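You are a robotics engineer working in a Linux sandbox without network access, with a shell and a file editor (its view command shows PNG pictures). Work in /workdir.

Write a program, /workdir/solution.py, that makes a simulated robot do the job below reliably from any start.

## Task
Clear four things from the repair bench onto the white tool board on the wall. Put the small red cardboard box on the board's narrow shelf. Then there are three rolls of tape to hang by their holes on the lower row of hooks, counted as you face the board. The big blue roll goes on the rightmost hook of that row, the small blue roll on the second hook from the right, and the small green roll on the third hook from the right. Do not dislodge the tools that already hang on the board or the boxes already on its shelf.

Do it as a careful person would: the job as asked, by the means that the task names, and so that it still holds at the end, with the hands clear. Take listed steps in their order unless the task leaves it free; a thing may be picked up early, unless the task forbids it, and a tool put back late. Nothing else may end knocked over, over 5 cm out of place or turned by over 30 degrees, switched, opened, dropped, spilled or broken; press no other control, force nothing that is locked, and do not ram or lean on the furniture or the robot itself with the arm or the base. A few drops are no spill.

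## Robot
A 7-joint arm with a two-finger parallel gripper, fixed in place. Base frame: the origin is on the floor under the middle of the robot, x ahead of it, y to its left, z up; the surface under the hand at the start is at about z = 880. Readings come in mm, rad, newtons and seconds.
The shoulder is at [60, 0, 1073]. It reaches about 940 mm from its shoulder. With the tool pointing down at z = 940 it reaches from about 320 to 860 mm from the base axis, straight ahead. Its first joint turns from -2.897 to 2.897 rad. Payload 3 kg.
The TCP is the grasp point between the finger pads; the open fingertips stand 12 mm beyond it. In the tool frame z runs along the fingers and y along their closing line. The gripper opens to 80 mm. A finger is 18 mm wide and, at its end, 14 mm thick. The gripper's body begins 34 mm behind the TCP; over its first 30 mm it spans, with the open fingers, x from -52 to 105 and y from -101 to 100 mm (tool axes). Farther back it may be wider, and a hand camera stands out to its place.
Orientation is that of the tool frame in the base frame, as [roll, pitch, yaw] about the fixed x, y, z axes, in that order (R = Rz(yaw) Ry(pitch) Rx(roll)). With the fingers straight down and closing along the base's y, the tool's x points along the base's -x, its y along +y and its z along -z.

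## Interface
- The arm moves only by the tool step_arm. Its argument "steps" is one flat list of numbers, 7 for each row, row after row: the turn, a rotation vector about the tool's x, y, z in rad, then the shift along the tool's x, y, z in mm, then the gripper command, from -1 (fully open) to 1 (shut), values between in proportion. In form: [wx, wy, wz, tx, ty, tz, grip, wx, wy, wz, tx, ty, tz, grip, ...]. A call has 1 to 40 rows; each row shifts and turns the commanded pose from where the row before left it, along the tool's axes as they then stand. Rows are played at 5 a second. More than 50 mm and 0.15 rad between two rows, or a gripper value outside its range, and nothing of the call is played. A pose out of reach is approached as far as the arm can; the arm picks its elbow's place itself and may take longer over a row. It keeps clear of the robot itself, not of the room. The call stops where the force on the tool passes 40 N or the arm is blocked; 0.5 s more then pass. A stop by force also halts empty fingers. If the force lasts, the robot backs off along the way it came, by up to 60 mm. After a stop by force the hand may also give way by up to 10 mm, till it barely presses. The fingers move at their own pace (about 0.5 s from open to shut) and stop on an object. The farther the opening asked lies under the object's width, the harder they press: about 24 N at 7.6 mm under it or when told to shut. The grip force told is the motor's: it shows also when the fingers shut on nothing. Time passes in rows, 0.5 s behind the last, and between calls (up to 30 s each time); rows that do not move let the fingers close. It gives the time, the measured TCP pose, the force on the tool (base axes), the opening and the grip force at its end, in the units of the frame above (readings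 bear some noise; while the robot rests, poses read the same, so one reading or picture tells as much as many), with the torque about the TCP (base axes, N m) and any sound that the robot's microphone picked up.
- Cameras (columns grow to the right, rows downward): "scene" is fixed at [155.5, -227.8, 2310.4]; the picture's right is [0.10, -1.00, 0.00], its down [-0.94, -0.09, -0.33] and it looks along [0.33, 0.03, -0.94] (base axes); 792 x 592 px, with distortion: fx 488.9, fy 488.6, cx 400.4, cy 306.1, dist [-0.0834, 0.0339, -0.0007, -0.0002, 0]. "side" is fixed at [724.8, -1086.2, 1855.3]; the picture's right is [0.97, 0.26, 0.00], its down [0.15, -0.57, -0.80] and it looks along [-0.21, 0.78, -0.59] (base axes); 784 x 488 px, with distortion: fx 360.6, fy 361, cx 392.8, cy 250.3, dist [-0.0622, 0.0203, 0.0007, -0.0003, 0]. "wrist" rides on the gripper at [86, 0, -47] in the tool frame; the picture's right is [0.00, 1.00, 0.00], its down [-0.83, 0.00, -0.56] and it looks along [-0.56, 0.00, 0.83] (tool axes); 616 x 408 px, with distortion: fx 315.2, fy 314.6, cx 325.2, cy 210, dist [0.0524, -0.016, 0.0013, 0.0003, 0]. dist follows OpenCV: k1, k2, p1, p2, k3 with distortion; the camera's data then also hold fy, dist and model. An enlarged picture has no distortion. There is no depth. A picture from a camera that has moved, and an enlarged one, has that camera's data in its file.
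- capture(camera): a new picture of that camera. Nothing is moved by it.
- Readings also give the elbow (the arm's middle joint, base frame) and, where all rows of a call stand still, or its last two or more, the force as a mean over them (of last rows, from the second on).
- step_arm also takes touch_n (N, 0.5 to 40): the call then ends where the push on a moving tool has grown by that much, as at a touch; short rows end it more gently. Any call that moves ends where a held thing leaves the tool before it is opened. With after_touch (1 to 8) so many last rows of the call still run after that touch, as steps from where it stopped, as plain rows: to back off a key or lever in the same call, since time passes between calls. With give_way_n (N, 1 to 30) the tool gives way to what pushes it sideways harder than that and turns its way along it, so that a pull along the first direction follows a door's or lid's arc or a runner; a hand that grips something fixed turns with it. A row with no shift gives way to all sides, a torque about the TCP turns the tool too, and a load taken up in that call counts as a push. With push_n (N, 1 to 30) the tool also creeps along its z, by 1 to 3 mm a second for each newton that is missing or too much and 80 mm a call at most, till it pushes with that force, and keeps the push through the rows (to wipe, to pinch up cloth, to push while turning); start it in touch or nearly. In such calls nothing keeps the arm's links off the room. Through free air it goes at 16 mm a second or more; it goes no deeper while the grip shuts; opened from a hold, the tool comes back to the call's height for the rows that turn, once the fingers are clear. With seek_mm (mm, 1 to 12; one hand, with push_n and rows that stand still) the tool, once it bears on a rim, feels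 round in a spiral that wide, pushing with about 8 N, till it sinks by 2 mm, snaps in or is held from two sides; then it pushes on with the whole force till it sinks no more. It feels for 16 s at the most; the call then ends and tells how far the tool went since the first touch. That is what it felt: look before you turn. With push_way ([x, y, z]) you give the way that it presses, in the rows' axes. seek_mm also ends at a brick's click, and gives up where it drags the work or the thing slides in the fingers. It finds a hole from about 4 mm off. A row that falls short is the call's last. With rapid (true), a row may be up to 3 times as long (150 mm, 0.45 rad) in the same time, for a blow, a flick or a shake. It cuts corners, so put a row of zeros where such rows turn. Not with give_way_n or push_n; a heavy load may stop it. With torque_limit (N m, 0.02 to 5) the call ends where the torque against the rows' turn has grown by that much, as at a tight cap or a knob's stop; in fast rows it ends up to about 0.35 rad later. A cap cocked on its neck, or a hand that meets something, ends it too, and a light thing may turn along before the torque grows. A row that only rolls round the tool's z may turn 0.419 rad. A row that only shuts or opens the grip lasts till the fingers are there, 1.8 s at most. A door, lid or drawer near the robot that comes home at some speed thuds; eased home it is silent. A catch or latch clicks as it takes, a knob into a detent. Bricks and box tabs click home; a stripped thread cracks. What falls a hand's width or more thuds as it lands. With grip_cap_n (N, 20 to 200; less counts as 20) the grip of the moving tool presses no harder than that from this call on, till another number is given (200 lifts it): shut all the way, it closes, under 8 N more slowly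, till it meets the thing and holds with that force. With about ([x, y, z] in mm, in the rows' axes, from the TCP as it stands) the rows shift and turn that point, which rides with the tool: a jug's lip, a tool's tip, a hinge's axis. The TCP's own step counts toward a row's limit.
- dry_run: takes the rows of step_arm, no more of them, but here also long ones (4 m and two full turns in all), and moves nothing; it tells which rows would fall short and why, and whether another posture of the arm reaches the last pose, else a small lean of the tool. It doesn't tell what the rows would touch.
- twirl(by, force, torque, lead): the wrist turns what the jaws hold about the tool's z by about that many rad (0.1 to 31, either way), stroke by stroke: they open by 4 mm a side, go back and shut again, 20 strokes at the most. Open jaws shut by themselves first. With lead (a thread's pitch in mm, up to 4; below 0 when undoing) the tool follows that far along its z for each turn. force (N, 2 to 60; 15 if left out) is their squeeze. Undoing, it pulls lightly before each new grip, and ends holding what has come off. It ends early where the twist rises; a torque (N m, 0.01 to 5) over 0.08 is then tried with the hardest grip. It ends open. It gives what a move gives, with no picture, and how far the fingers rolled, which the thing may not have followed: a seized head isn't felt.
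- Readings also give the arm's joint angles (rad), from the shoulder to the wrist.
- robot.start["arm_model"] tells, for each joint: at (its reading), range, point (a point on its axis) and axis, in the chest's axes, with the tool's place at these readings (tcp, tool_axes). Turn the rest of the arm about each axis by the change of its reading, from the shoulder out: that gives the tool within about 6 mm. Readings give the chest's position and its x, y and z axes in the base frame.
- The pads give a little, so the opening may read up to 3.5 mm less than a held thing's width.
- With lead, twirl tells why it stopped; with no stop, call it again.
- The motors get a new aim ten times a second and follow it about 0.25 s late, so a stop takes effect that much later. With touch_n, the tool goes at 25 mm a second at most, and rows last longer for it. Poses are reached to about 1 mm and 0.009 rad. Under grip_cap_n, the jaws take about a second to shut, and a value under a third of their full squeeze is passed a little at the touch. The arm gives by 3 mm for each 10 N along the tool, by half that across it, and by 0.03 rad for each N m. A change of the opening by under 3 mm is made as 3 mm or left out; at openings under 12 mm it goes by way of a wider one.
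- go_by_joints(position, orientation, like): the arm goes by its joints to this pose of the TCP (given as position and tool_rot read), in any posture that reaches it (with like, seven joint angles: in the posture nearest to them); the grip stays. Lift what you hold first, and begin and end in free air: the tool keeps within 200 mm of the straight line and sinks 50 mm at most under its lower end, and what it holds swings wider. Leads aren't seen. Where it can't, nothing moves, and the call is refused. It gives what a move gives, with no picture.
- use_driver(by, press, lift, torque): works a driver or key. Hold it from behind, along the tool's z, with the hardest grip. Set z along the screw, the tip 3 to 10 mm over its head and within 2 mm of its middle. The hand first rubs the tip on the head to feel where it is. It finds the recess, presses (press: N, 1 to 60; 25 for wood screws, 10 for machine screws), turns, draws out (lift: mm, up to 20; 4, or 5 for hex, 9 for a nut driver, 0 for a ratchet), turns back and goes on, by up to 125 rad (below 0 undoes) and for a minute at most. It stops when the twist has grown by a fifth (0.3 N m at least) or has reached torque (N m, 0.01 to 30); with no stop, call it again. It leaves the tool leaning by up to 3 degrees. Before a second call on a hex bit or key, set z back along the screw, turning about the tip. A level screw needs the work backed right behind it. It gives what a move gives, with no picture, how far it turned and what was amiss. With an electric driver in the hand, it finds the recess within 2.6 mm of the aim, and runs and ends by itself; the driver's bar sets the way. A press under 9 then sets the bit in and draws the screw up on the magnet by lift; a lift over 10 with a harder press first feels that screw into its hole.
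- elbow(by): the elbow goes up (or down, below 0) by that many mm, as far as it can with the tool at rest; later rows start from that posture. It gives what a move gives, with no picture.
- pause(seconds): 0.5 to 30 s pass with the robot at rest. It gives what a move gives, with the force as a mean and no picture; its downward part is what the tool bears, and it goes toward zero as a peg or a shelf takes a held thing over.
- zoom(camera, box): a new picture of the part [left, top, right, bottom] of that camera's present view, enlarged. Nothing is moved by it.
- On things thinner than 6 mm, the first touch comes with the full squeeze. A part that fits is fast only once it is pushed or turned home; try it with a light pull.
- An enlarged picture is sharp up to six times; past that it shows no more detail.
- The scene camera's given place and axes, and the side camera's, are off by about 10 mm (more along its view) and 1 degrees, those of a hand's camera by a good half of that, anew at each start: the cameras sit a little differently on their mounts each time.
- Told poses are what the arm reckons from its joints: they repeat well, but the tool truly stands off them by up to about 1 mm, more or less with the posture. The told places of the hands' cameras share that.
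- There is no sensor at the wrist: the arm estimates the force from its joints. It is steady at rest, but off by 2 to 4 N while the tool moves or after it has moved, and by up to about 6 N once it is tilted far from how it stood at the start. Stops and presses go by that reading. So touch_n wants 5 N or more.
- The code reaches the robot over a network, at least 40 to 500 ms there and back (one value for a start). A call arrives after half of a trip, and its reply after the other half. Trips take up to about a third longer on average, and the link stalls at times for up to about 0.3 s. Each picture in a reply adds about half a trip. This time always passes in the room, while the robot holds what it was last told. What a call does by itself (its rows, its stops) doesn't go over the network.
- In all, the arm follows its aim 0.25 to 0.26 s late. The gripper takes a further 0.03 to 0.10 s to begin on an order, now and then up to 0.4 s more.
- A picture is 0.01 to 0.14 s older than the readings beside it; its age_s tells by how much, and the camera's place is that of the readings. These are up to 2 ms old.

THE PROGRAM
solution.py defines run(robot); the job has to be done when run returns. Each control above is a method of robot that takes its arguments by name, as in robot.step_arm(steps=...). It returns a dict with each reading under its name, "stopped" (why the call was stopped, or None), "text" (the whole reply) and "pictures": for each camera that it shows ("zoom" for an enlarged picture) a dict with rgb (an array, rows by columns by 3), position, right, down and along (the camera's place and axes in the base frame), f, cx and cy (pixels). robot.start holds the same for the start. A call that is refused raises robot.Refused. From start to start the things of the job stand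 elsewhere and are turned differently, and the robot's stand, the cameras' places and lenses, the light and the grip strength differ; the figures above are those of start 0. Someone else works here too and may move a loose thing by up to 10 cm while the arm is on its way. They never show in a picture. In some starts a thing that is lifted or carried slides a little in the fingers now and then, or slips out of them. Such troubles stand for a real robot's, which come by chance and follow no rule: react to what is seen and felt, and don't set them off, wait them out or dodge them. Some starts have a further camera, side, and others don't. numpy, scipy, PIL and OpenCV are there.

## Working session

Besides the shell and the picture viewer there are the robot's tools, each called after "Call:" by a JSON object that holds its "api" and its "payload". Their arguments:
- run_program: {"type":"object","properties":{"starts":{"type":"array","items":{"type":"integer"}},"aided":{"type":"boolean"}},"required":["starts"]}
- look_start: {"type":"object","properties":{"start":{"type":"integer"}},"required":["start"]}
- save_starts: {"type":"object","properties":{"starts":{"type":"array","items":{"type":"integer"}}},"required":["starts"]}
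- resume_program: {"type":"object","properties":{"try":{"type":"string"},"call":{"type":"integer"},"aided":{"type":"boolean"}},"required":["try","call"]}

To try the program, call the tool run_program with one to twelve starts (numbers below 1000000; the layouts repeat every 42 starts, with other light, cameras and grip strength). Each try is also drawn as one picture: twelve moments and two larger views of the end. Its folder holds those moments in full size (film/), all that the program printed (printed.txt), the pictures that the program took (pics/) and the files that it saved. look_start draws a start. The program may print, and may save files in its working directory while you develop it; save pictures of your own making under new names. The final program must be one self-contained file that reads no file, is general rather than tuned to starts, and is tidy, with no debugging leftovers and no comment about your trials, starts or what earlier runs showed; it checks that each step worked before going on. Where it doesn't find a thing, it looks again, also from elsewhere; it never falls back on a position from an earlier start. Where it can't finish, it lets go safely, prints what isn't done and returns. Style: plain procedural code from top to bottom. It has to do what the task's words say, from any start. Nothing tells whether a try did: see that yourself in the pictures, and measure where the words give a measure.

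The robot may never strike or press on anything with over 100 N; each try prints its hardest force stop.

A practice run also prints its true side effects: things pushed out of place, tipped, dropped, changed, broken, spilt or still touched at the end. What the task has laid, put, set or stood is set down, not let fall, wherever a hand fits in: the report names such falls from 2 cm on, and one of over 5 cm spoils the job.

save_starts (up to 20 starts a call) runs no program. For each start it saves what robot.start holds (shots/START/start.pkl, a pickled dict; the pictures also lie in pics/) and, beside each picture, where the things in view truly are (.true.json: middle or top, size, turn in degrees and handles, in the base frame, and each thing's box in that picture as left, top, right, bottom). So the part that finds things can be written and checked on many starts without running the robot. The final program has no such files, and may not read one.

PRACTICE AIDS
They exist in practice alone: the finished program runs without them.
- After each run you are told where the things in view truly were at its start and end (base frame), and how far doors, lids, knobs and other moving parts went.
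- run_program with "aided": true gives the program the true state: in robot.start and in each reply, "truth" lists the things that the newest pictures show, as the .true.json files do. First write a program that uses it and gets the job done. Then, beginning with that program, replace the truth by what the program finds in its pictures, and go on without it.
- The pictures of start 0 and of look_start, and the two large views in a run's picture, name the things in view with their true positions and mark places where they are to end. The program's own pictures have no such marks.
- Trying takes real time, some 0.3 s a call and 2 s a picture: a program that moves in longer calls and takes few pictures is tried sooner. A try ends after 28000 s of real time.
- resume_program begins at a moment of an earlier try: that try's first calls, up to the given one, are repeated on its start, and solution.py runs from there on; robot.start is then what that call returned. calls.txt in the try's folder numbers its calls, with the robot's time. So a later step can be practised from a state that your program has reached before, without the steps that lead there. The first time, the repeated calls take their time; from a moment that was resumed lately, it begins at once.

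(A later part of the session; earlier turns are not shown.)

View /workdir/pics/scenes.png

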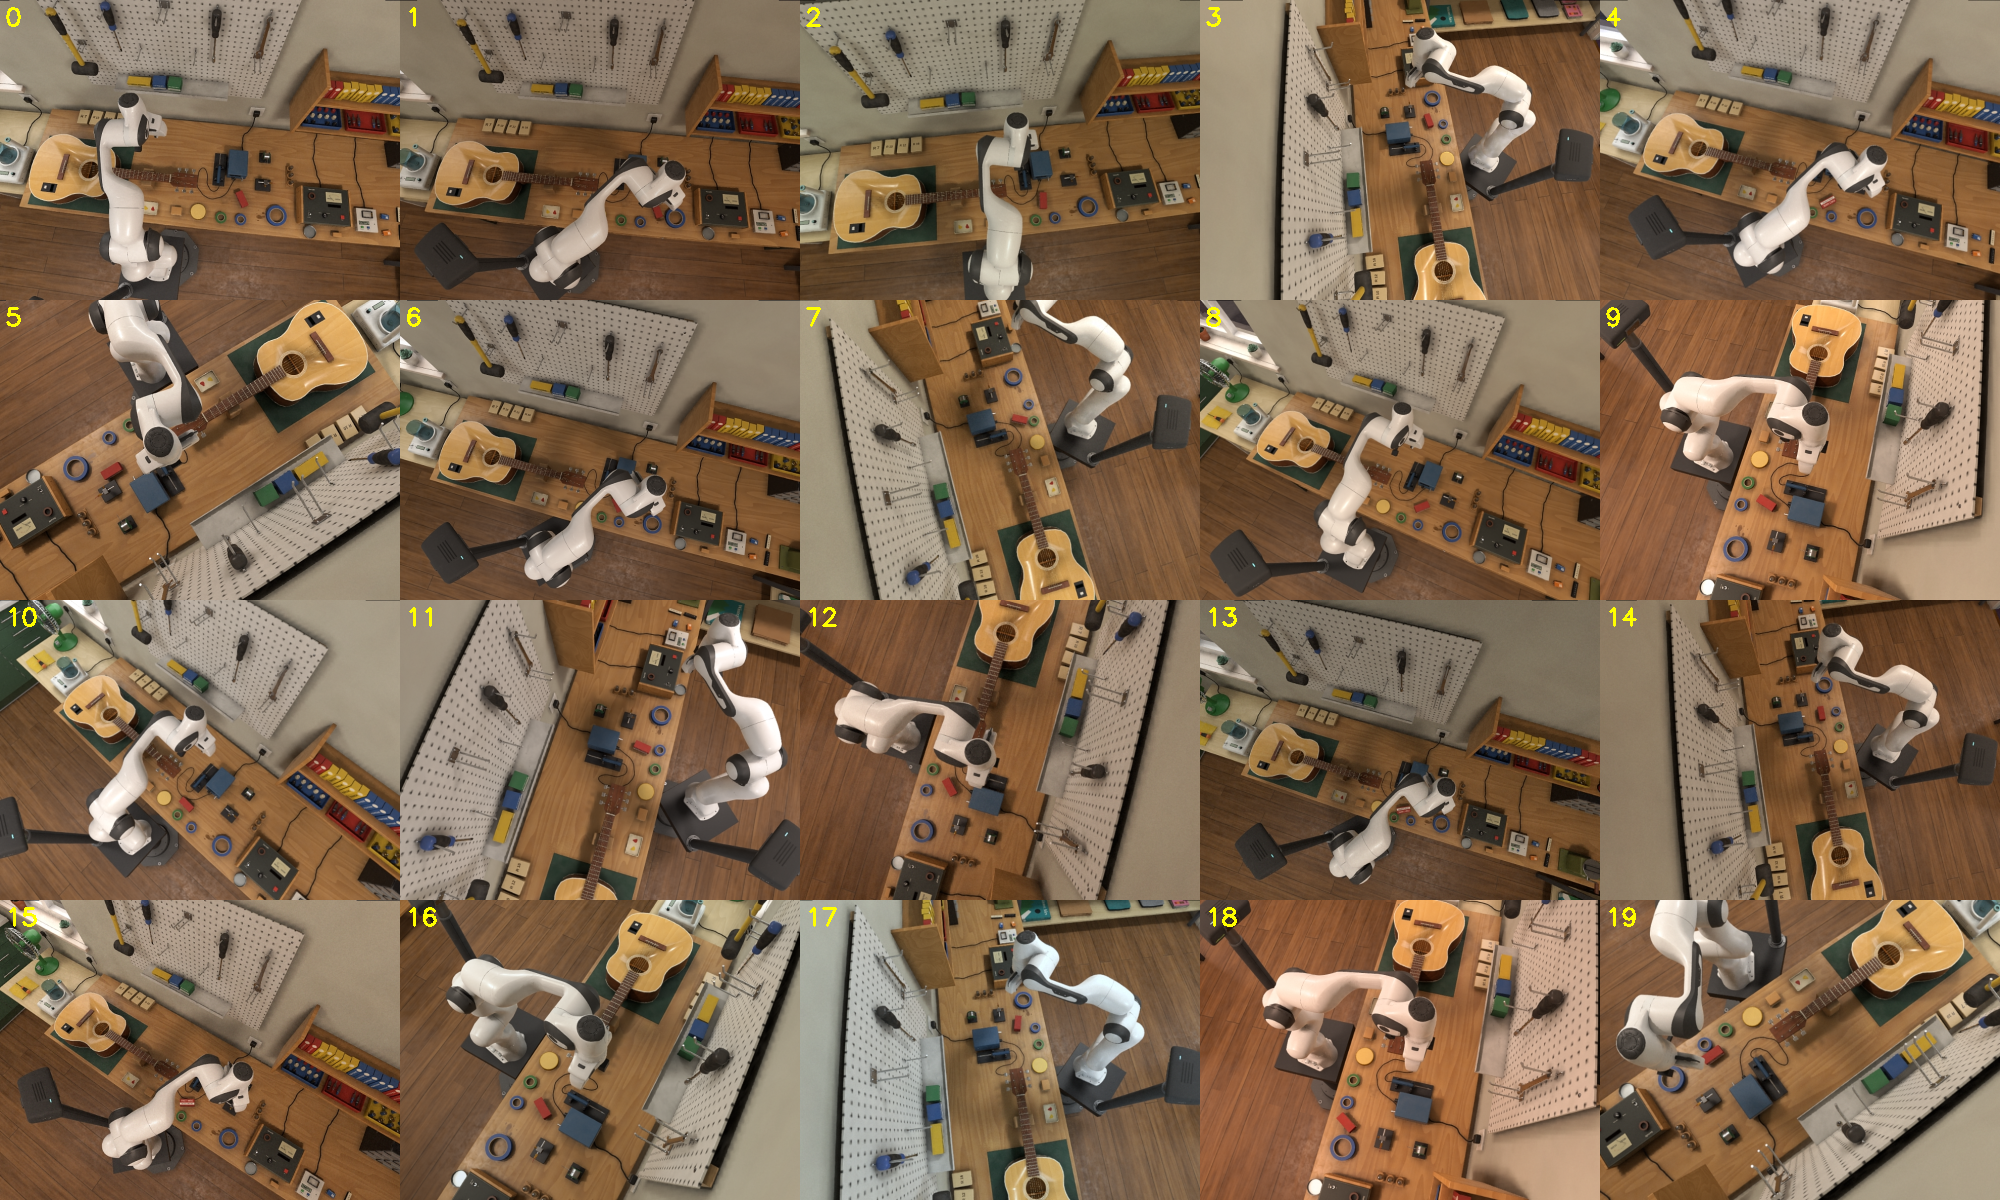

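```bash
mkdir -p /workdir/src; cd /workdir/src; cat > 10_base.py <<'E'
"""Puts the red box on the tool board's shelf and hangs three rolls of tape on its lower hooks."""
from itertools import product
from types import SimpleNamespace

import cv2
import numpy as np
from scipy import ndimage
from scipy.optimize import least_squares
from scipy.spatial import cKDTree
from scipy.spatial.transform import Rotation

UP = np.array([0.0, 0.0, 1.0])
X, Y, Z = np.eye(3)
WRIST = np.array([88.0, 0.0, -207.0])  # the wrist's centre in the tool frame
REACH = 719.0                          # shoulder to wrist with the arm stretched out
PITCH = 25.4                           # standard spacing of the holes in a pegboard


class Failed(Exception):
    """A step did not work; the text says which."""


# ---------------------------------------------------------------- geometry

def unit(v):
    return np.asarray(v, float) / np.linalg.norm(v)


def turn(vector):
    return cv2.Rodrigues(np.asarray(vector, float))[0]


def turn_of(R):
    return Rotation.from_matrix(R).as_rotvec()


def frame(z, x):
    """The axes with this z, and with their x as near to the given one as can be."""
    z = unit(z)
    x = unit(x - z * (x @ z))
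    return np.column_stack([x, np.cross(z, x), z])


def level(angle):
    return np.array([np.cos(angle), np.sin(angle), 0.0])


def grid(*axes):
    return np.stack(np.meshgrid(*axes, indexing="ij"), -1).astype(float)


# ---------------------------------------------------------------- the arm

def make_arm(start):
    model, chest = start["arm_model"], np.array(start["chest position"])
    low, high = np.array(model["range"]).T
    points = np.array(model["point"]) + chest
    return SimpleNamespace(at=np.array(model["at"]), low=low, high=high, points=points, shoulder=points[0],
                           axes=np.array([unit(a) for a in model["axis"]]),
                           tcp=np.array(model["tcp"]) + chest, R=np.array(model["tool_axes"]).T)


def forward(arm, q):
    """The tool's pose, and each joint's place and axis, at these joint angles."""
    R, shift, points, axes = np.eye(3), np.zeros(3), [], []
    for i in range(7):
        points.append(R @ arm.points[i] + shift)
        axes.append(R @ arm.axes[i])
        step = turn(axes[i] * (q[i] - arm.at[i]))
        R, shift = step @ R, step @ (shift - points[i]) + points[i]
    return R @ arm.tcp + shift, R @ arm.R, np.array(points), np.array(axes)


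def solve_from(arm, p, R, seed):
    """Joint angles for a tool pose, found from a seed posture, or None."""
    low, high = arm.low + 0.08, arm.high - 0.08
    low[3] = 0.5
    q = seed.copy()
    for k in range(90):
        tcp, Q, points, axes = forward(arm, q)
        error = np.r_[p - tcp, 300 * turn_of(R @ Q.T)]
        if k > 30 and error @ error < 0.01:
            return q
        J = np.vstack([np.cross(axes, tcp - points).T, 300 * axes.T])
        pull = np.array([0.1, 0, 0.3, 0, 0.1, 0, 0]) * (seed - q) * (k < 30)
        for _ in range(2):
            damping = (20 + 0.02 * error @ error) * np.eye(6)
            step = pull + J.T @ np.linalg.solve(J @ J.T + damping, error - J @ pull)
            stuck = ((q <= low) & (step < 0)) | ((q >= high) & (step > 0))
            if not stuck.any():
                break
            J[:, stuck], pull[stuck] = 0, 0
        q = np.clip(q + step * min(1, 0.4 / (np.abs(step).max() + 1e-9)), low, high)
    return q if np.linalg.norm(error) < 1 else None


def stretch(arm, p, R):
    return np.linalg.norm(p + R @ WRIST - arm.shoulder)


def posture(arm, p, R):
    """An elbow-up posture that reaches this tool pose, or None."""
    if stretch(arm, p, R) > REACH:
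        return None
    toward = p - 207 * R[:, 2] - arm.shoulder
    seed = np.array([np.arctan2(toward[1], toward[0]), 0, 0, 1.5, 0, 1.5, 0])
    twist = Rotation.from_matrix(forward(arm, seed)[1].T @ R).as_quat()
    middle = (arm.low[6] + arm.high[6]) / 2
    seed[6] = (2 * np.arctan2(twist[2], twist[3]) - middle + np.pi) % (2 * np.pi) + middle - np.pi
    return solve_from(arm, p, R, seed)


def note(s, reply):
    s.p = np.array(reply["position"], float)
    s.R = Rotation.from_euler("xyz", reply["tool_rot"]).as_matrix()
    s.q = np.array(reply["joint angles"])
    s.width = reply["width"]
    return reply


def play(s, rows, **options):
    """Plays rows of step_arm; gives the reason where they were stopped, else None."""
    for first in range(0, len(rows), 40):
        steps = [float(v) for row in rows[first:first + 40] for v in (*row, s.grip)]
        stopped = note(s, s.robot.step_arm(steps=steps, **options))["stopped"]
        if stopped:
            return stopped
    return None


def line(s, p, R=None, step=30, **options):
    """Moves the tool straight to a pose; gives the reason where it was stopped, else None."""
    spin = np.zeros(3) if R is None else turn_of(s.R.T @ R)
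    count = int(np.ceil(max(1, np.linalg.norm(p - s.p) / step, np.linalg.norm(spin) / 0.1)))
    rows = [[*spin / count, *(s.R @ turn(spin * k / count)).T @ (p - s.p) / count] for k in range(count)]
    return play(s, rows + [np.zeros(6)], **options)


def jaws(s, opening):
    s.grip = float(np.clip(1 - opening / 40, -1, 1))
    play(s, [np.zeros(6)] * 4)


def travel(s, p, R):
    """Goes through free air to a pose, in an elbow-up posture. Tells whether it got there."""
    q = posture(s.arm, p, R)
    if q is None:
        return False
    try:
        note(s, s.robot.go_by_joints(position=p.tolist(), like=q.tolist(),
                                     orientation=Rotation.from_matrix(R).as_euler("xyz").tolist()))
    except s.robot.Refused:
        line(s, p, R)
    return np.linalg.norm(s.p - p) < 5


# ---------------------------------------------------------------- the hand camera

def camera_axes(picture):
    return np.column_stack([picture["right"], picture["down"], picture["along"]])


def look(s):
    """A picture from the hand camera, free of distortion, with the camera's corrected pose."""
    picture = s.robot.capture(camera="wrist")["pictures"]["wrist"]
    K = np.array([[picture["f"], 0, picture["cx"]], [0, picture.get("fy", picture["f"]), picture["cy"]], [0, 0, 1]])
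    rgb = cv2.undistort(np.ascontiguousarray(picture["rgb"]), K, np.array(picture.get("dist", np.zeros(5)), float))
    view = SimpleNamespace(rgb=rgb, K=K, told=(np.array(picture["position"], float), camera_axes(picture)))
    return correct(view, s.mount_error)


def correct(view, mount_error):
    eye, axes = view.told
    view.eye, view.axes = eye + axes @ mount_error[:3], axes @ turn(mount_error[3:])
    return view


def project(view, points):
    seen = (points - view.eye) @ view.axes @ view.K.T
    return seen[..., :2] / np.maximum(seen[..., 2:], 1e-3)


def sample(view, image, points, outside=np.nan):
    """The image's values where these points (a 2-d array of them) show in the view."""
    where = project(view, points).astype(np.float32)
    return cv2.remap(image, where, None, cv2.INTER_LINEAR, borderValue=(outside,) * 3)


def onto_level(view, pixels, z):
    rays = np.c_[pixels, np.ones(len(pixels))] @ np.linalg.inv(view.K).T @ view.axes.T
    return view.eye + rays * ((z - view.eye[2]) / rays[:, 2:])


def look_from(s, eye, target, down):
    """Brings the camera to a place, aimed at a target, and looks; None where that is out of reach."""
    axes = frame(target - eye, np.cross(down, target - eye))
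    R = Rotation.from_matrix(axes @ s.mount_axes.T).as_matrix()
    return look(s) if travel(s, eye - R @ s.mount_place, R) else None


def begin(robot):
    s = SimpleNamespace(robot=robot, arm=make_arm(robot.start), grip=-1.0, mount_error=np.zeros(6))
    note(s, robot.start)
    picture = robot.start["pictures"]["wrist"]
    s.mount_place, s.mount_axes = s.R.T @ (picture["position"] - s.p), s.R.T @ camera_axes(picture)
    return s

E
cat > 20_board.py <<'E'

# ---------------------------------------------------------------- the tool board

def dark_spots(view):
    """The pixel places of small dark spots."""
    grey = cv2.GaussianBlur(np.log(view.rgb.mean(2, dtype=np.float32) + 8), (0, 0), 1.2)
    depth = cv2.morphologyEx(grey, cv2.MORPH_BLACKHAT, np.ones((11, 11)))
    peaks = (depth == cv2.dilate(depth, np.ones((7, 7)))) & (depth > 0.1)
    spots, offsets = [], np.arange(-4, 5)
    for v, u in np.argwhere(peaks[5:-5, 5:-5]) + 5:
        patch = depth[v - 4:v + 5, u - 4:u + 5]
        if max(patch[[0, -1]].max(), patch[:, [0, -1]].max()) < 0.6 * depth[v, u]:
            weight = np.maximum(patch - 0.25 * depth[v, u], 0)
            spots.append([u, v] + np.array([weight.sum(0) @ offsets, weight.sum(1) @ offsets]) / weight.sum())
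    return np.array(spots).reshape(-1, 2)


def hole_lattice(view):
    """The largest regular lattice among the dark spots, as (indices, pixels)."""
    spots, best = dark_spots(view), (np.zeros((0, 2)), np.zeros((0, 2)))
    if len(spots) < 40:
        return best
    tree = cKDTree(spots)
    for seed in spots[::len(spots) // 30]:
        near = spots[tree.query(seed, 5)[1][1:]] - seed
        H = np.vstack([np.column_stack([*near[near.argmax(0)], seed]), Z])
        if abs(np.linalg.det(H)) <= 0.8 * np.prod(np.linalg.norm(H[:2, :2], axis=0)):
            continue
        for spread in (1, 2, 3, 5, 8, 12, 18, 30, 45):
            place = cv2.perspectiveTransform(spots[None], np.linalg.pinv(H))[0]
            index = np.round(place)
            fits = (np.abs(place - index).max(1) < (0.25 if spread < 3 else 0.15)) & (np.abs(index).max(1) <= spread)
            H = cv2.findHomography(index[fits], spots[fits])[0] if fits.sum() >= 7 else None
            if H is None:
                break
        else:
            if fits.sum() > len(best[0]):
                best = index[fits], spots[fits]
    return best


def see_holes(view):
    """Stores the pegboard's holes in the view, in pixels and in space. Tells whether there is a board."""
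    index, view.holes = hole_lattice(view)
    if len(index) < 60:
        return False
    flat = np.c_[index * PITCH, np.zeros(len(index))]
    _, spin, shift = cv2.solvePnP(flat, view.holes, view.K, None)
    view.places = (flat @ turn(spin).T + shift.ravel()) @ view.axes.T + view.eye
    normal = view.axes @ turn(spin)[:, 2]
    view.inward = normal * np.sign(normal @ view.axes[:, 2])
    return abs(normal[2]) < 0.2


def board_axes(inward):
    """Columns: into the wall, to the left as one faces it, and up."""
    return frame(UP, inward)


def find_board(s):
    """Looks round for the pegboard and gives the first view that shows it."""
    for height, angle in product((350, 150), np.radians([0, 45, -45, 90, -90])):
        eye = s.arm.shoulder + 330 * level(angle) + height * UP
        view = look_from(s, eye, eye + level(angle), UP)
        if view and see_holes(view):
            return view
    raise Failed("the tool board was not found")

E
cat > /workdir/dev/devlog.py <<'E'

import pickle, time
LOG = []
_look = look
def look(s):
    v = _look(s); v.p, v.R, v.q, v.width = s.p, s.R, s.q, s.width; v.tag = getattr(s, 'tag', ''); LOG.append(v); return v
_travel = travel
def travel(s, p, R):
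    ok = _travel(s, p, R); print('  travel', p.round(), ok, s.q.round(2)); return ok
E
cat > /workdir/dev/survey1.py <<'E'

def run(robot):
    s = begin(robot)
    try: job(s)
    finally: pickle.dump(dict(log=LOG, truth=robot.start.get('truth'), start={k: v for k, v in robot.start.items() if k != 'pictures'}), open('log.pkl', 'wb'))
def job(s):
    t0 = time.time()
    s.tag = 'find'
    v = find_board(s)
    B = board_axes(v.inward); n, l = B[:, 0], B[:, 1]
    P = v.places @ B; sh = s.arm.shoulder @ B
    print('board', np.degrees(np.arctan2(n[1], n[0])), P.min(0), P.max(0), sh, len(P))
    plane = np.median(P[:, 0]); zc = (P[:, 2].min() + P[:, 2].max()) / 2
    s.tag = 'over'
    v = look_from(s, B @ [plane - 520, sh[1], zc], B @ [plane, sh[1], zc], UP); see_holes(v)
    P = v.places @ B; lo, hi = P.min(0), P.max(0); print(lo, hi, len(P))
    lc = (lo[1] + hi[1]) / 2; zc = (lo[2] + hi[2]) / 2
    s.tag = 'board'
    for dl, dz in ((230, 110), (230, -130), (0, -130), (-230, -130), (-230, 110), (0, 110)):
        e = np.array([plane - 400, (lc + sh[1]) / 2 + dl, zc + dz]); t = np.array([plane, lc + dl * 0.0 - 60, zc - 60])
        v = look_from(s, B @ e, B @ t, UP)
        if v: print(see_holes(v), len(v.holes))
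    s.tag = 'sweep'
    a0 = np.arctan2(n[1], n[0])
    for a in np.radians([30, -10, -50, -80]):
        d = level(a0 + a); eye = s.arm.shoulder * [1, 1, 0] + 430 * d + UP * 1300
        look_from(s, eye, eye - UP * 420 + d * 30, d)
    print(time.time() - t0)
E
cd /workdir; cat src/10_base.py src/20_board.py dev/devlog.py dev/survey1.py > solution.py; python -c "import solution"
```

```text
(no output)
```

Call:
{"api": "run_program", "payload": {"starts": [0,7]}}

```text
start 0: the program ran to its end; ended at 21 s after 18 calls; force stops 0; side effects: none; picture: runs/010_start0/film.png
truly, at the start (base frame, mm): fret wire box middle [402.0, -438.0, 900.0], turned -152.0 degrees; tool board shelf top [827.0, -20.0, 1308.0], turned -90.0 degrees; insulating tape middle [290.0, -330.0, 889.0], turned 90.0 degrees; bottom second tool board hook top [826.0, 94.0, 1503.0], turned -90.0 degrees; insulating tape middle [290.0, -440.0, 889.0], turned 90.0 degrees; bottom third tool board hook top [826.0, -134.0, 1503.0], turned -90.0 degrees; masking tape middle [330.0, -640.0, 892.0], turned 90.0 degrees; bottom right tool board hook top [819.0, -388.0, 1503.0], turned -90.0 degrees; screw box middle [827.0, 32.0, 1330.0], turned -87.0 degrees; sleeving box middle [827.0, 130.0, 1323.0], turned -89.0 degrees; screw box middle [827.0, -40.0, 1330.0], turned -93.0 degrees; low e tuning peg middle [520.0, -75.0, 979.0], turned to -0.0 degrees (shut 0.0, open 360.0); a string tuning peg middle [520.0, -115.0, 979.0], turned to -0.0 degrees (shut 0.0, open 360.0); low e guitar string middle [483.0, 270.0, 999.0], turned to 0.0 degrees (shut -1.0, open 1.0); a guitar string middle [474.0, 270.0, 999.0], turned to 0.0 degrees (shut -1.0, open 1.0); d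 guitar string middle [465.0, 270.0, 999.0], turned to 0.0 degrees (shut -1.0, open 1.0)
truly, at the end (base frame, mm): fret wire box middle [402.0, -438.0, 900.0], turned -152.0 degrees; tool board shelf top [827.0, -20.0, 1308.0], turned -90.0 degrees; insulating tape middle [290.0, -330.0, 889.0], turned 90.0 degrees; bottom second tool board hook top [826.0, 94.0, 1503.0], turned -90.0 degrees; insulating tape middle [290.0, -440.0, 889.0], turned 90.0 degrees; bottom third tool board hook top [826.0, -134.0, 1503.0], turned -90.0 degrees; masking tape middle [330.0, -640.0, 892.0], turned 90.0 degrees; bottom right tool board hook top [819.0, -388.0, 1503.0], turned -90.0 degrees
truly, parts that move: low e tuning peg turns from 0 (shut) to 360 (open) degrees: -0 at the start, -0 to -0 on the way, -0 at the end; a string tuning peg turns from 0 (shut) to 360 (open) degrees: -0 at the start, -0 to -0 on the way, -0 at the end; low e guitar string turns from -1 (shut) to 1 (open) degrees: 0 at the start, 0 to 0 on the way, 0 at the end; a guitar string turns from -1 (shut) to 1 (open) degrees: 0 at the start, 0 to 0 on the way, 0 at the end; d guitar string turns from -1 (shut) to 1 (open) degrees: 0 at the start, 0 to 0 on the way, 0 at the end; d string tuning peg turns from 0 (shut) to 360 (open) degrees: -0 at the start, -0 to -0 on the way, -0 at the end; g guitar string turns from -1 (shut) to 1 (open) degrees: 0 at the start, 0 to 0 on the way, 0 at the end; b guitar string turns from -1 (shut) to 1 (open) degrees: 0 at the start, 0 to 0 on the way, 0 at the end
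  travel [ 477.    0. 1467.] True [ 0.01 -0.78 -0.    2.15 -0.01  0.8   0.01]
board -0.5066138158979259 [ 876.50946024 -467.16935973 1214.02299243] [ 878.63797533  428.16750152 1708.39349375] [5.98958901e+01 7.29625820e-01 1.07290000e+03] 582
  travel [ 445.   -3. 1505.] True [ 0.   -0.82 -0.    2.06 -0.01  0.92  0.01]
[ 875.99570588 -467.53359036 1214.05065863] [ 878.58552321  428.22705777 1759.4293524 ] 634
  travel [ 556.  158. 1610.] False [ 0.   -0.82 -0.    2.06 -0.01  0.92  0.01]
  travel [ 543.  168. 1412.] True [ 0.51 -0.35  0.11  1.89 -1.05  1.32  1.41]
True 431
  travel [ 554.  -28. 1415.] True [ 0.19 -0.64 -0.2   2.26 -0.62  0.42  0.55]
True 448
  travel [ 549. -215. 1414.] True [-0.5  -0.38 -0.11  1.95  1.02  1.04 -1.29]
True 541
  travel [ 566. -209. 1606.] False [-0.5  -0.38 -0.11  1.95  1.02  1.04 -1.29]
  travel [ 573.  -32. 1604.] False [-0.5  -0.38 -0.11  1.95  1.02  1.04 -1.29]
  travel [ 478.  236. 1216.] True [0.5  0.12 0.01 1.5  0.   2.05 0.  ]
  travel [ 532.  -88. 1216.] True [-0.09  0.13 -0.1   1.5   0.01  2.05 -0.01]
  travel [ 365. -370. 1216.] True [-0.88  0.12  0.    1.5   0.    2.05  0.  ]
  travel [ 139. -473. 1216.] True [-1.32  0.12 -0.1   1.5   0.01  2.05 -0.  ]
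64.39833092689514

start 7: the program ran to its end; ended at 24 s after 20 calls; force stops 0; side effects: none; picture: runs/010_start7/film.png
truly, at the start (base frame, mm): fret wire box middle [377.0, 221.0, 900.0], turned 16.0 degrees; tool board shelf top [457.0, 783.0, 1308.0], turned -45.0 degrees; insulating tape middle [297.0, 184.0, 889.0], turned 135.0 degrees; bottom second tool board hook top [376.0, 863.0, 1503.0], turned -45.0 degrees; insulating tape middle [375.0, 106.0, 889.0], turned 135.0 degrees; bottom third tool board hook top [537.0, 701.0, 1503.0], turned -45.0 degrees; masking tape middle [544.0, -7.0, 892.0], turned 135.0 degrees; bottom right tool board hook top [712.0, 517.0, 1503.0], turned -45.0 degrees; valve heater switch middle [669.0, -109.0, 972.0], turned to -18.0 degrees (shut -18.0, open 18.0); valve type dial middle [728.0, -170.0, 969.0], turned to -50.0 degrees (shut -50.0, open 50.0); solvent dish middle [628.0, -192.0, 889.0], turned -45.0 degrees; valve test button middle [799.0, -240.0, 963.0], slid to -0.0 (shut 0.0, open 3.0); valve tester middle [778.0, -141.0, 927.0], turned -45.0 degrees
truly, at the end (base frame, mm): fret wire box middle [377.0, 221.0, 900.0], turned 16.0 degrees; tool board shelf top [457.0, 783.0, 1308.0], turned -45.0 degrees; insulating tape middle [297.0, 184.0, 889.0], turned 135.0 degrees; bottom second tool board hook top [376.0, 863.0, 1503.0], turned -45.0 degrees; insulating tape middle [375.0, 106.0, 889.0], turned 135.0 degrees; bottom third tool board hook top [537.0, 701.0, 1503.0], turned -45.0 degrees; masking tape middle [544.0, -7.0, 892.0], turned 135.0 degrees; bottom right tool board hook top [712.0, 517.0, 1503.0], turned -45.0 degrees; valve heater switch middle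 [669.0, -109.0, 972.0], turned to -18.0 degrees (shut -18.0, open 18.0); solvent dish middle [628.0, -192.0, 889.0], turned -45.0 degrees; valve type dial middle [728.0, -170.0, 969.0], turned to -50.0 degrees (shut -50.0, open 50.0); flux brush middle [732.0, -301.0, 896.0], turned 135.0 degrees; valve test button middle [799.0, -240.0, 963.0], slid to -0.0 (shut 0.0, open 3.0)
truly, parts that move: valve heater switch turns from -18 (shut) to 18 (open) degrees: -18 at the start, -18 to -18 on the way, -18 at the end; valve type dial turns from -50 (shut) to 50 (open) degrees: -50 at the start, -50 to -50 on the way, -50 at the end; valve test button slides from 0 (shut) to 3 (open) mm: -0 at the start, -0 to -0 on the way, -0 at the end; low e tuning peg turns from 0 (shut) to 360 (open) degrees: -0 at the start, -0 to -0 on the way, -0 at the end; high e tuning peg turns from 0 (shut) to 360 (open) degrees: 0 at the start, 0 to 0 on the way, 0 at the end; b string tuning peg turns from 0 (shut) to 360 (open) degrees: 0 at the start, 0 to 0 on the way, 0 at the end; g string tuning peg turns from 0 (shut) to 360 (open) degrees: 0 at the start, 0 to 0 on the way, 0 at the end; a string tuning peg turns from 0 (shut) to 360 (open) degrees: -0 at the start, -0 to -0 on the way, -0 at the end
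  travel [ 478.    0. 1468.] True [-0.   -0.78  0.    2.15 -0.    0.79  0.  ]
  travel [ 355.  296. 1468.] True [ 0.79 -0.78 -0.    2.15 -0.    0.8   0.  ]
board 45.10211584365692 [ 923.34728936 -219.53050472 1215.93498383] [ 924.68893809  441.63575713 1751.12281545] [  42.42156133  -42.4313697  1073.        ] 491
  travel [ 377.  318. 1529.] True [ 0.78 -0.61  0.    1.87  0.    0.9   0.  ]
[ 922.91305551 -219.63662415 1215.84942215] [ 924.8543196   417.15317335 1776.66822099] 494
  travel [ 281.  581. 1618.] False [ 0.78 -0.61  0.    1.87  0.    0.9   0.  ]
  travel [ 263.  576. 1424.] True [ 1.36 -0.07  0.11  1.59 -1.08  1.25  1.35]
True 384
  travel [ 404.  448. 1426.] True [ 1.26 -0.43 -0.3   2.07 -0.59  0.38  0.51]
True 418
  travel [ 532.  306. 1424.] True [ 0.46 -0.3  -0.07  1.85  1.    1.01 -1.24]
True 532
  travel [ 536.  324. 1619.] False [ 0.46 -0.3  -0.07  1.85  1.    1.01 -1.24]
  travel [ 417.  463. 1613.] False [ 0.46 -0.3  -0.07  1.85  1.    1.01 -1.24]
  travel [ 184.  465. 1216.] True [ 1.25  0.13  0.06  1.5  -0.    2.05  0.01]
  travel [ 454.  277. 1216.] True [ 0.62  0.12 -0.01  1.5   0.    2.04  0.  ]
  travel [ 539.  -41. 1216.] True [-0.05  0.12 -0.04  1.5   0.    2.05 -0.01]
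  travel [ 455. -275. 1216.] True [-0.57  0.12 -0.04  1.5   0.    2.04 -0.  ]
72.22883105278015
```

```bash
cd /workdir; cat > dev/mont.py <<'E'
import pickle, cv2, numpy as np, sys
D=pickle.load(open(sys.argv[1]+'/log.pkl','rb')); L=D['log']
sel=[int(v) for v in sys.argv[2].split(',')] if len(sys.argv)>2 and sys.argv[2][0].isdigit() else [i for i,e in enumerate(L) if len(sys.argv)<3 or any(k in e.tag for k in sys.argv[2].split(','))]
cols=int(sys.argv[3]) if len(sys.argv)>3 else 3
ims=[]
for i in sel:
    e=L[i]; im=cv2.resize(getattr(e,'drawn',e.rgb),(616,408) if cols<=3 else (462,306),interpolation=cv2.INTER_AREA); cv2.putText(im,f'{i} {e.tag}',(5,25),0,0.7,(255,255,0),2); ims.append(im)
while len(ims)%cols: ims.append(ims[0]*0)
N=cols*(3 if cols<=3 else 4)
for k in range(0,len(ims),N):
    s=ims[k:k+N]
    cv2.imwrite(f'/workdir/pics/m{k//N}.png',np.vstack([np.hstack(s[j:j+cols]) for j in range(0,len(s),cols)])[:,:,::-1])
print(len(L),[(i,e.tag) for i,e in enumerate(L)] if len(sys.argv)<3 else sel)
E
python dev/mont.py runs/010_start0; python - <<'E'
import pickle
D=pickle.load(open('/workdir/runs/010_start0/log.pkl','rb')); print(D['start']['arm_model']['range'], D['start'].keys())
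E
```

```text
9 [(0, 'find'), (1, 'over'), (2, 'board'), (3, 'board'), (4, 'board'), (5, 'sweep'), (6, 'sweep'), (7, 'sweep'), (8, 'sweep')]
[[-2.86234, 2.86234], [-1.72788, 1.72788], [-2.86234, 2.86234], [0.10472, 3.03687], [-2.86234, 2.86234], [-0.57596, 3.12414], [-3.64774, 2.07694]] dict_keys(['stopped', 'text', 'time_s', 'position', 'tool_rot', 'wrist_force', 'wrist_torque', 'width', 'grip_force', 'joint angles', 'elbow', 'chest position', 'chest axes', 'arm_model'])
```

View /workdir/pics/m0.png

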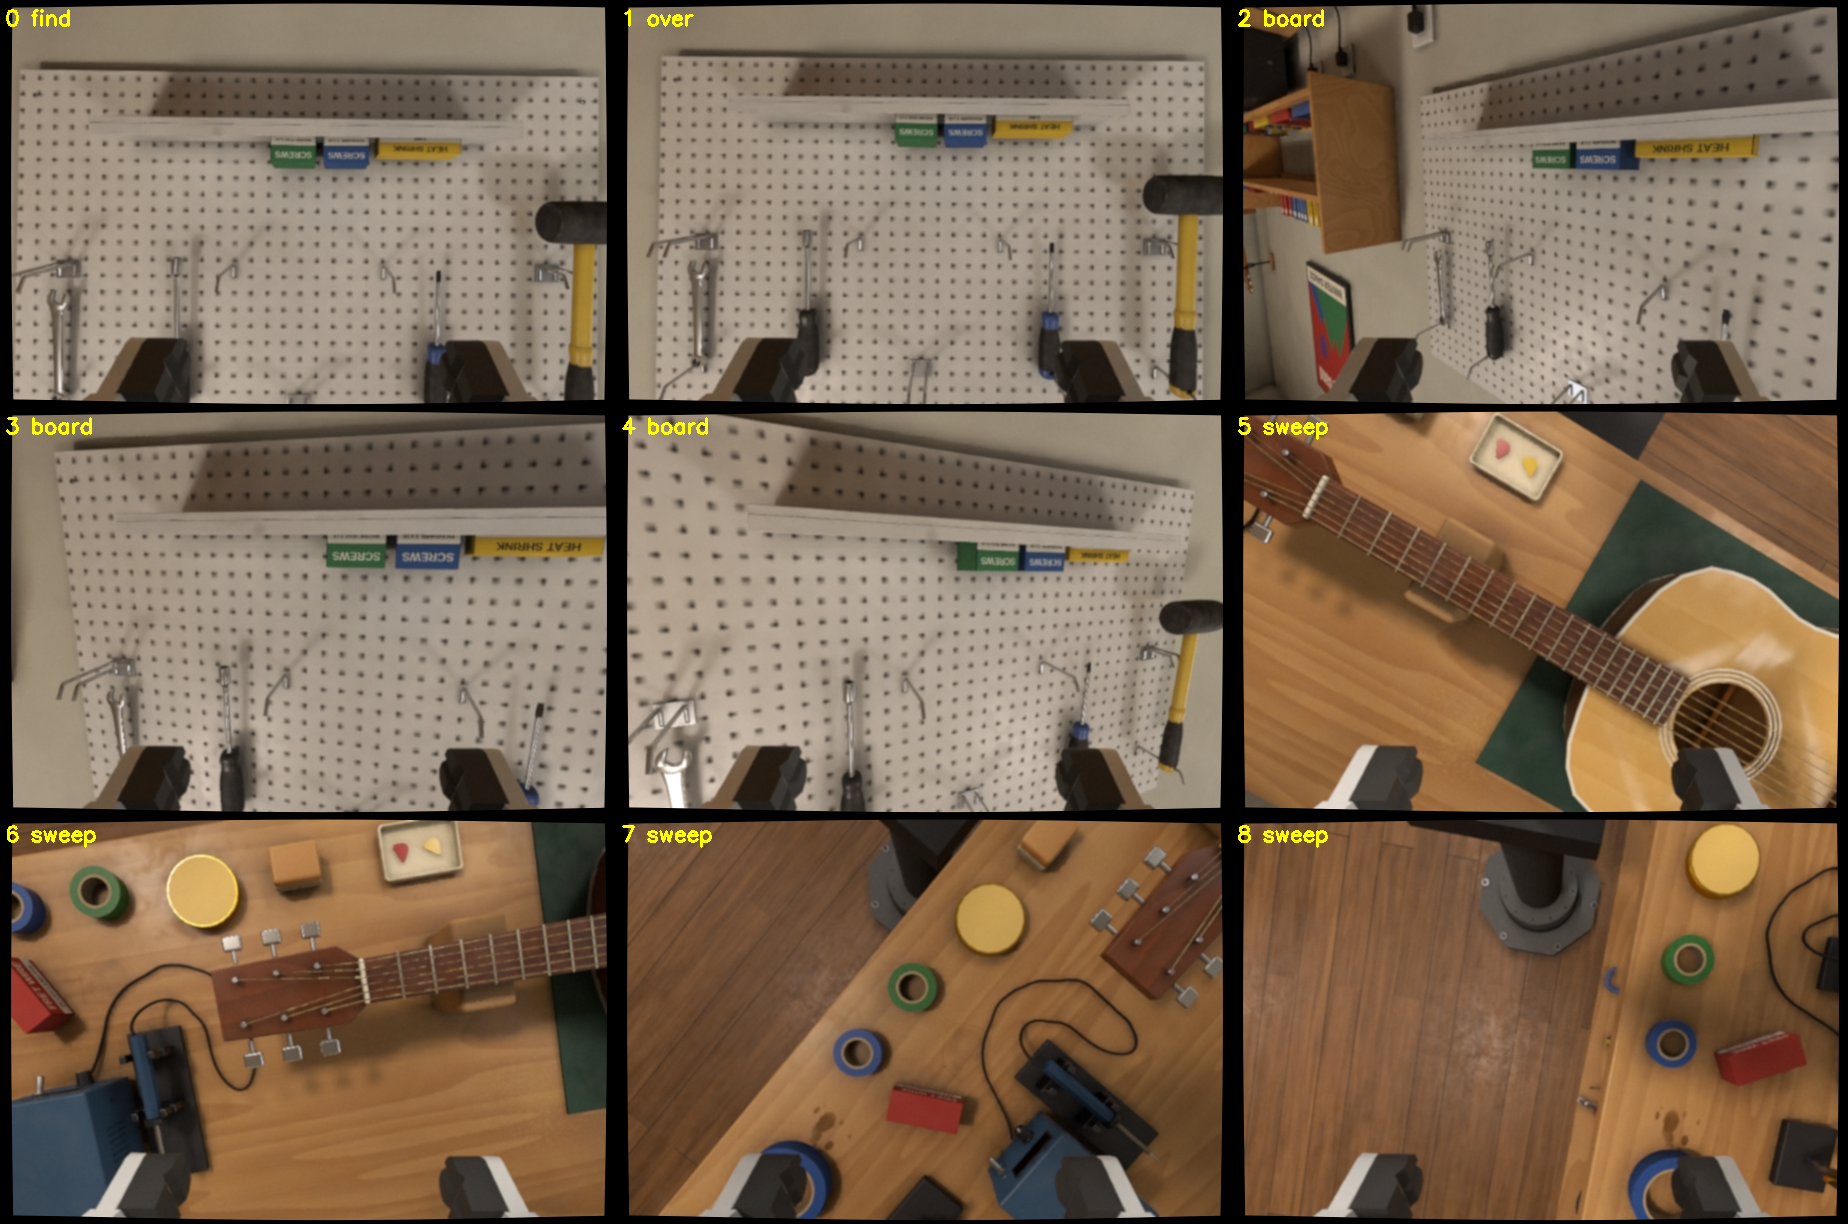

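```bash
cd /workdir; python - <<'E'
import re
s=open('src/10_base.py').read()
s=s.replace('''WRIST = np.array([88.0, 0.0, -207.0])  # the wrist's centre in the tool frame
REACH = 719.0                          # shoulder to wrist with the arm stretched out
PITCH = 25.4                           # standard spacing of the holes in a pegboard
''','''REACH = 719.0                       # shoulder to wrist with the arm stretched out
WRIST_BACK, WRIST_SIDE = 207, 88    # from the TCP to the wrist, along the tool and across it
PITCH = 25.4                        # standard spacing of the holes in a pegboard
''')
s=s.replace('''def stretch(arm, p, R):
    return np.linalg.norm(p + R @ WRIST - arm.shoulder)
''','''def stretch(arm, p, R):
    """How far from the shoulder the wrist has to be, at least, for this tool pose."""
    away = (p - arm.shoulder) @ R
    return np.hypot(away[2] - WRIST_BACK, np.hypot(away[0], away[1]) - WRIST_SIDE)
''')
s=s.replace("p - 207 * R[:, 2]","p - WRIST_BACK * R[:, 2]")
s=s.replace('''    rgb = cv2.undistort(np.ascontiguousarray(picture["rgb"]), K, np.array(picture.get("dist", np.zeros(5)), float))
''','''    maps = cv2.initUndistortRectifyMap(K, np.array(picture.get("dist", np.zeros(5)), float), None, K,
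                                       picture["rgb"].shape[1::-1], cv2.CV_32FC1)
    rgb = cv2.remap(picture["rgb"], *maps, cv2.INTER_CUBIC, borderMode=cv2.BORDER_REPLICATE)
''')
s=s.replace('''def look_from(s, eye, target, down):
    """Brings the camera to a place, aimed at a target, and looks; None where that is out of reach."""
    axes = frame(target - eye, np.cross(down, target - eye))
    R = Rotation.from_matrix(axes @ s.mount_axes.T).as_matrix()
    return look(s) if travel(s, eye - R @ s.mount_place, R) else None
''','''def look_from(s, eye, target):
    """Brings the camera to a place, aimed at a target, and looks; None where that is out of reach."""
    outward = unit((eye - s.arm.shoulder) * [1, 1, 0]) + UP
    for side in (1, -1):
        axes = frame(target - eye, side * np.cross(outward, target - eye) * [1, 1, 0])
        R = Rotation.from_matrix(axes @ s.mount_axes.T).as_matrix()
        if travel(s, eye - R @ s.mount_place, R):
            return look(s)
    return None
''')
open('src/10_base.py','w').write(s)
s=open('src/20_board.py').read()
s=s.replace("look_from(s, eye, eye + level(angle), UP)","look_from(s, eye, eye + level(angle))")
open('src/20_board.py','w').write(s)
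E
cat > /workdir/dev/survey1.py <<'E'

def run(robot):
    s = begin(robot)
    s.truth = {}
    try: job(s)
    finally: pickle.dump(dict(log=LOG, truth=s.truth, start={k: v for k, v in robot.start.items() if k != 'pictures'}), open('log.pkl', 'wb'))
def job(s):
    t0 = time.time()
    cap = s.robot.capture
    def capture(**k):
        r = cap(**k)
        for t in r.get('truth', []): s.truth[(t['name'], tuple(t.get('centre', t.get('top'))))] = t
        return r
    s.robot = SimpleNamespace(capture=capture, go_by_joints=s.robot.go_by_joints, step_arm=s.robot.step_arm, Refused=s.robot.Refused)
    s.tag = 'find'
    v = find_board(s)
    B = board_axes(v.inward); n, l = B[:, 0], B[:, 1]
    P = v.places @ B; sh = s.arm.shoulder @ B
    plane = np.median(P[:, 0]); zc = (P[:, 2].min() + P[:, 2].max()) / 2
    s.tag = 'over'
    v = look_from(s, B @ [plane - 520, sh[1], zc], B @ [plane, sh[1], zc]); see_holes(v)
    P = v.places @ B; lo, hi = P.min(0), P.max(0)
    lc = (lo[1] + hi[1]) / 2; zc = (lo[2] + hi[2]) / 2
    s.tag = 'board'
    for dl, dz in ((210, -170), (0, -170), (-210, -170), (-210, 130), (0, 130), (210, 130)):
        e = np.array([plane - 400, (lc + sh[1]) / 2 + dl - 40, zc + dz]); t = np.array([plane, lc + dl * 0.3 - 80, zc - 60])
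        v = look_from(s, B @ e, B @ t)
        if v: print(see_holes(v), len(v.holes))
    s.tag = 'sweep'
    a0 = np.arctan2(n[1], n[0])
    for a in np.radians([0, -35, -70]):
        d = level(a0 + a); eye = 450 * d + UP * 1420
        look_from(s, eye, eye - UP * 540 + d * 115)
    for (name, c), t in list(s.truth.items()):
        if 'tape' in name or 'fret wire' in name:
            c = np.array(c, float); s.tag = 'close %s %d %d' % (name, c[0], c[1])
            d = unit(c * [1, 1, 0]); e = np.cross(UP, d); mid = d * np.clip(c @ d, 440, 640) + UP * (c[2] + 370)
            for a, b in ((1, 1), (1, -1), (-1, -1), (-1, 1)):
                look_from(s, mid + 90 * a * d + 120 * b * e, c + 40 * UP + 25 * d)
    print(time.time() - t0)
E
sed -i "s/print('  travel', p.round(), ok, s.q.round(2))/(ok or print('  travel', p.round(), ok, s.q.round(2)))/" dev/devlog.py
cat src/10_base.py src/20_board.py dev/devlog.py dev/survey1.py > solution.py; python -c "import solution"
```

```text
(no output)
```

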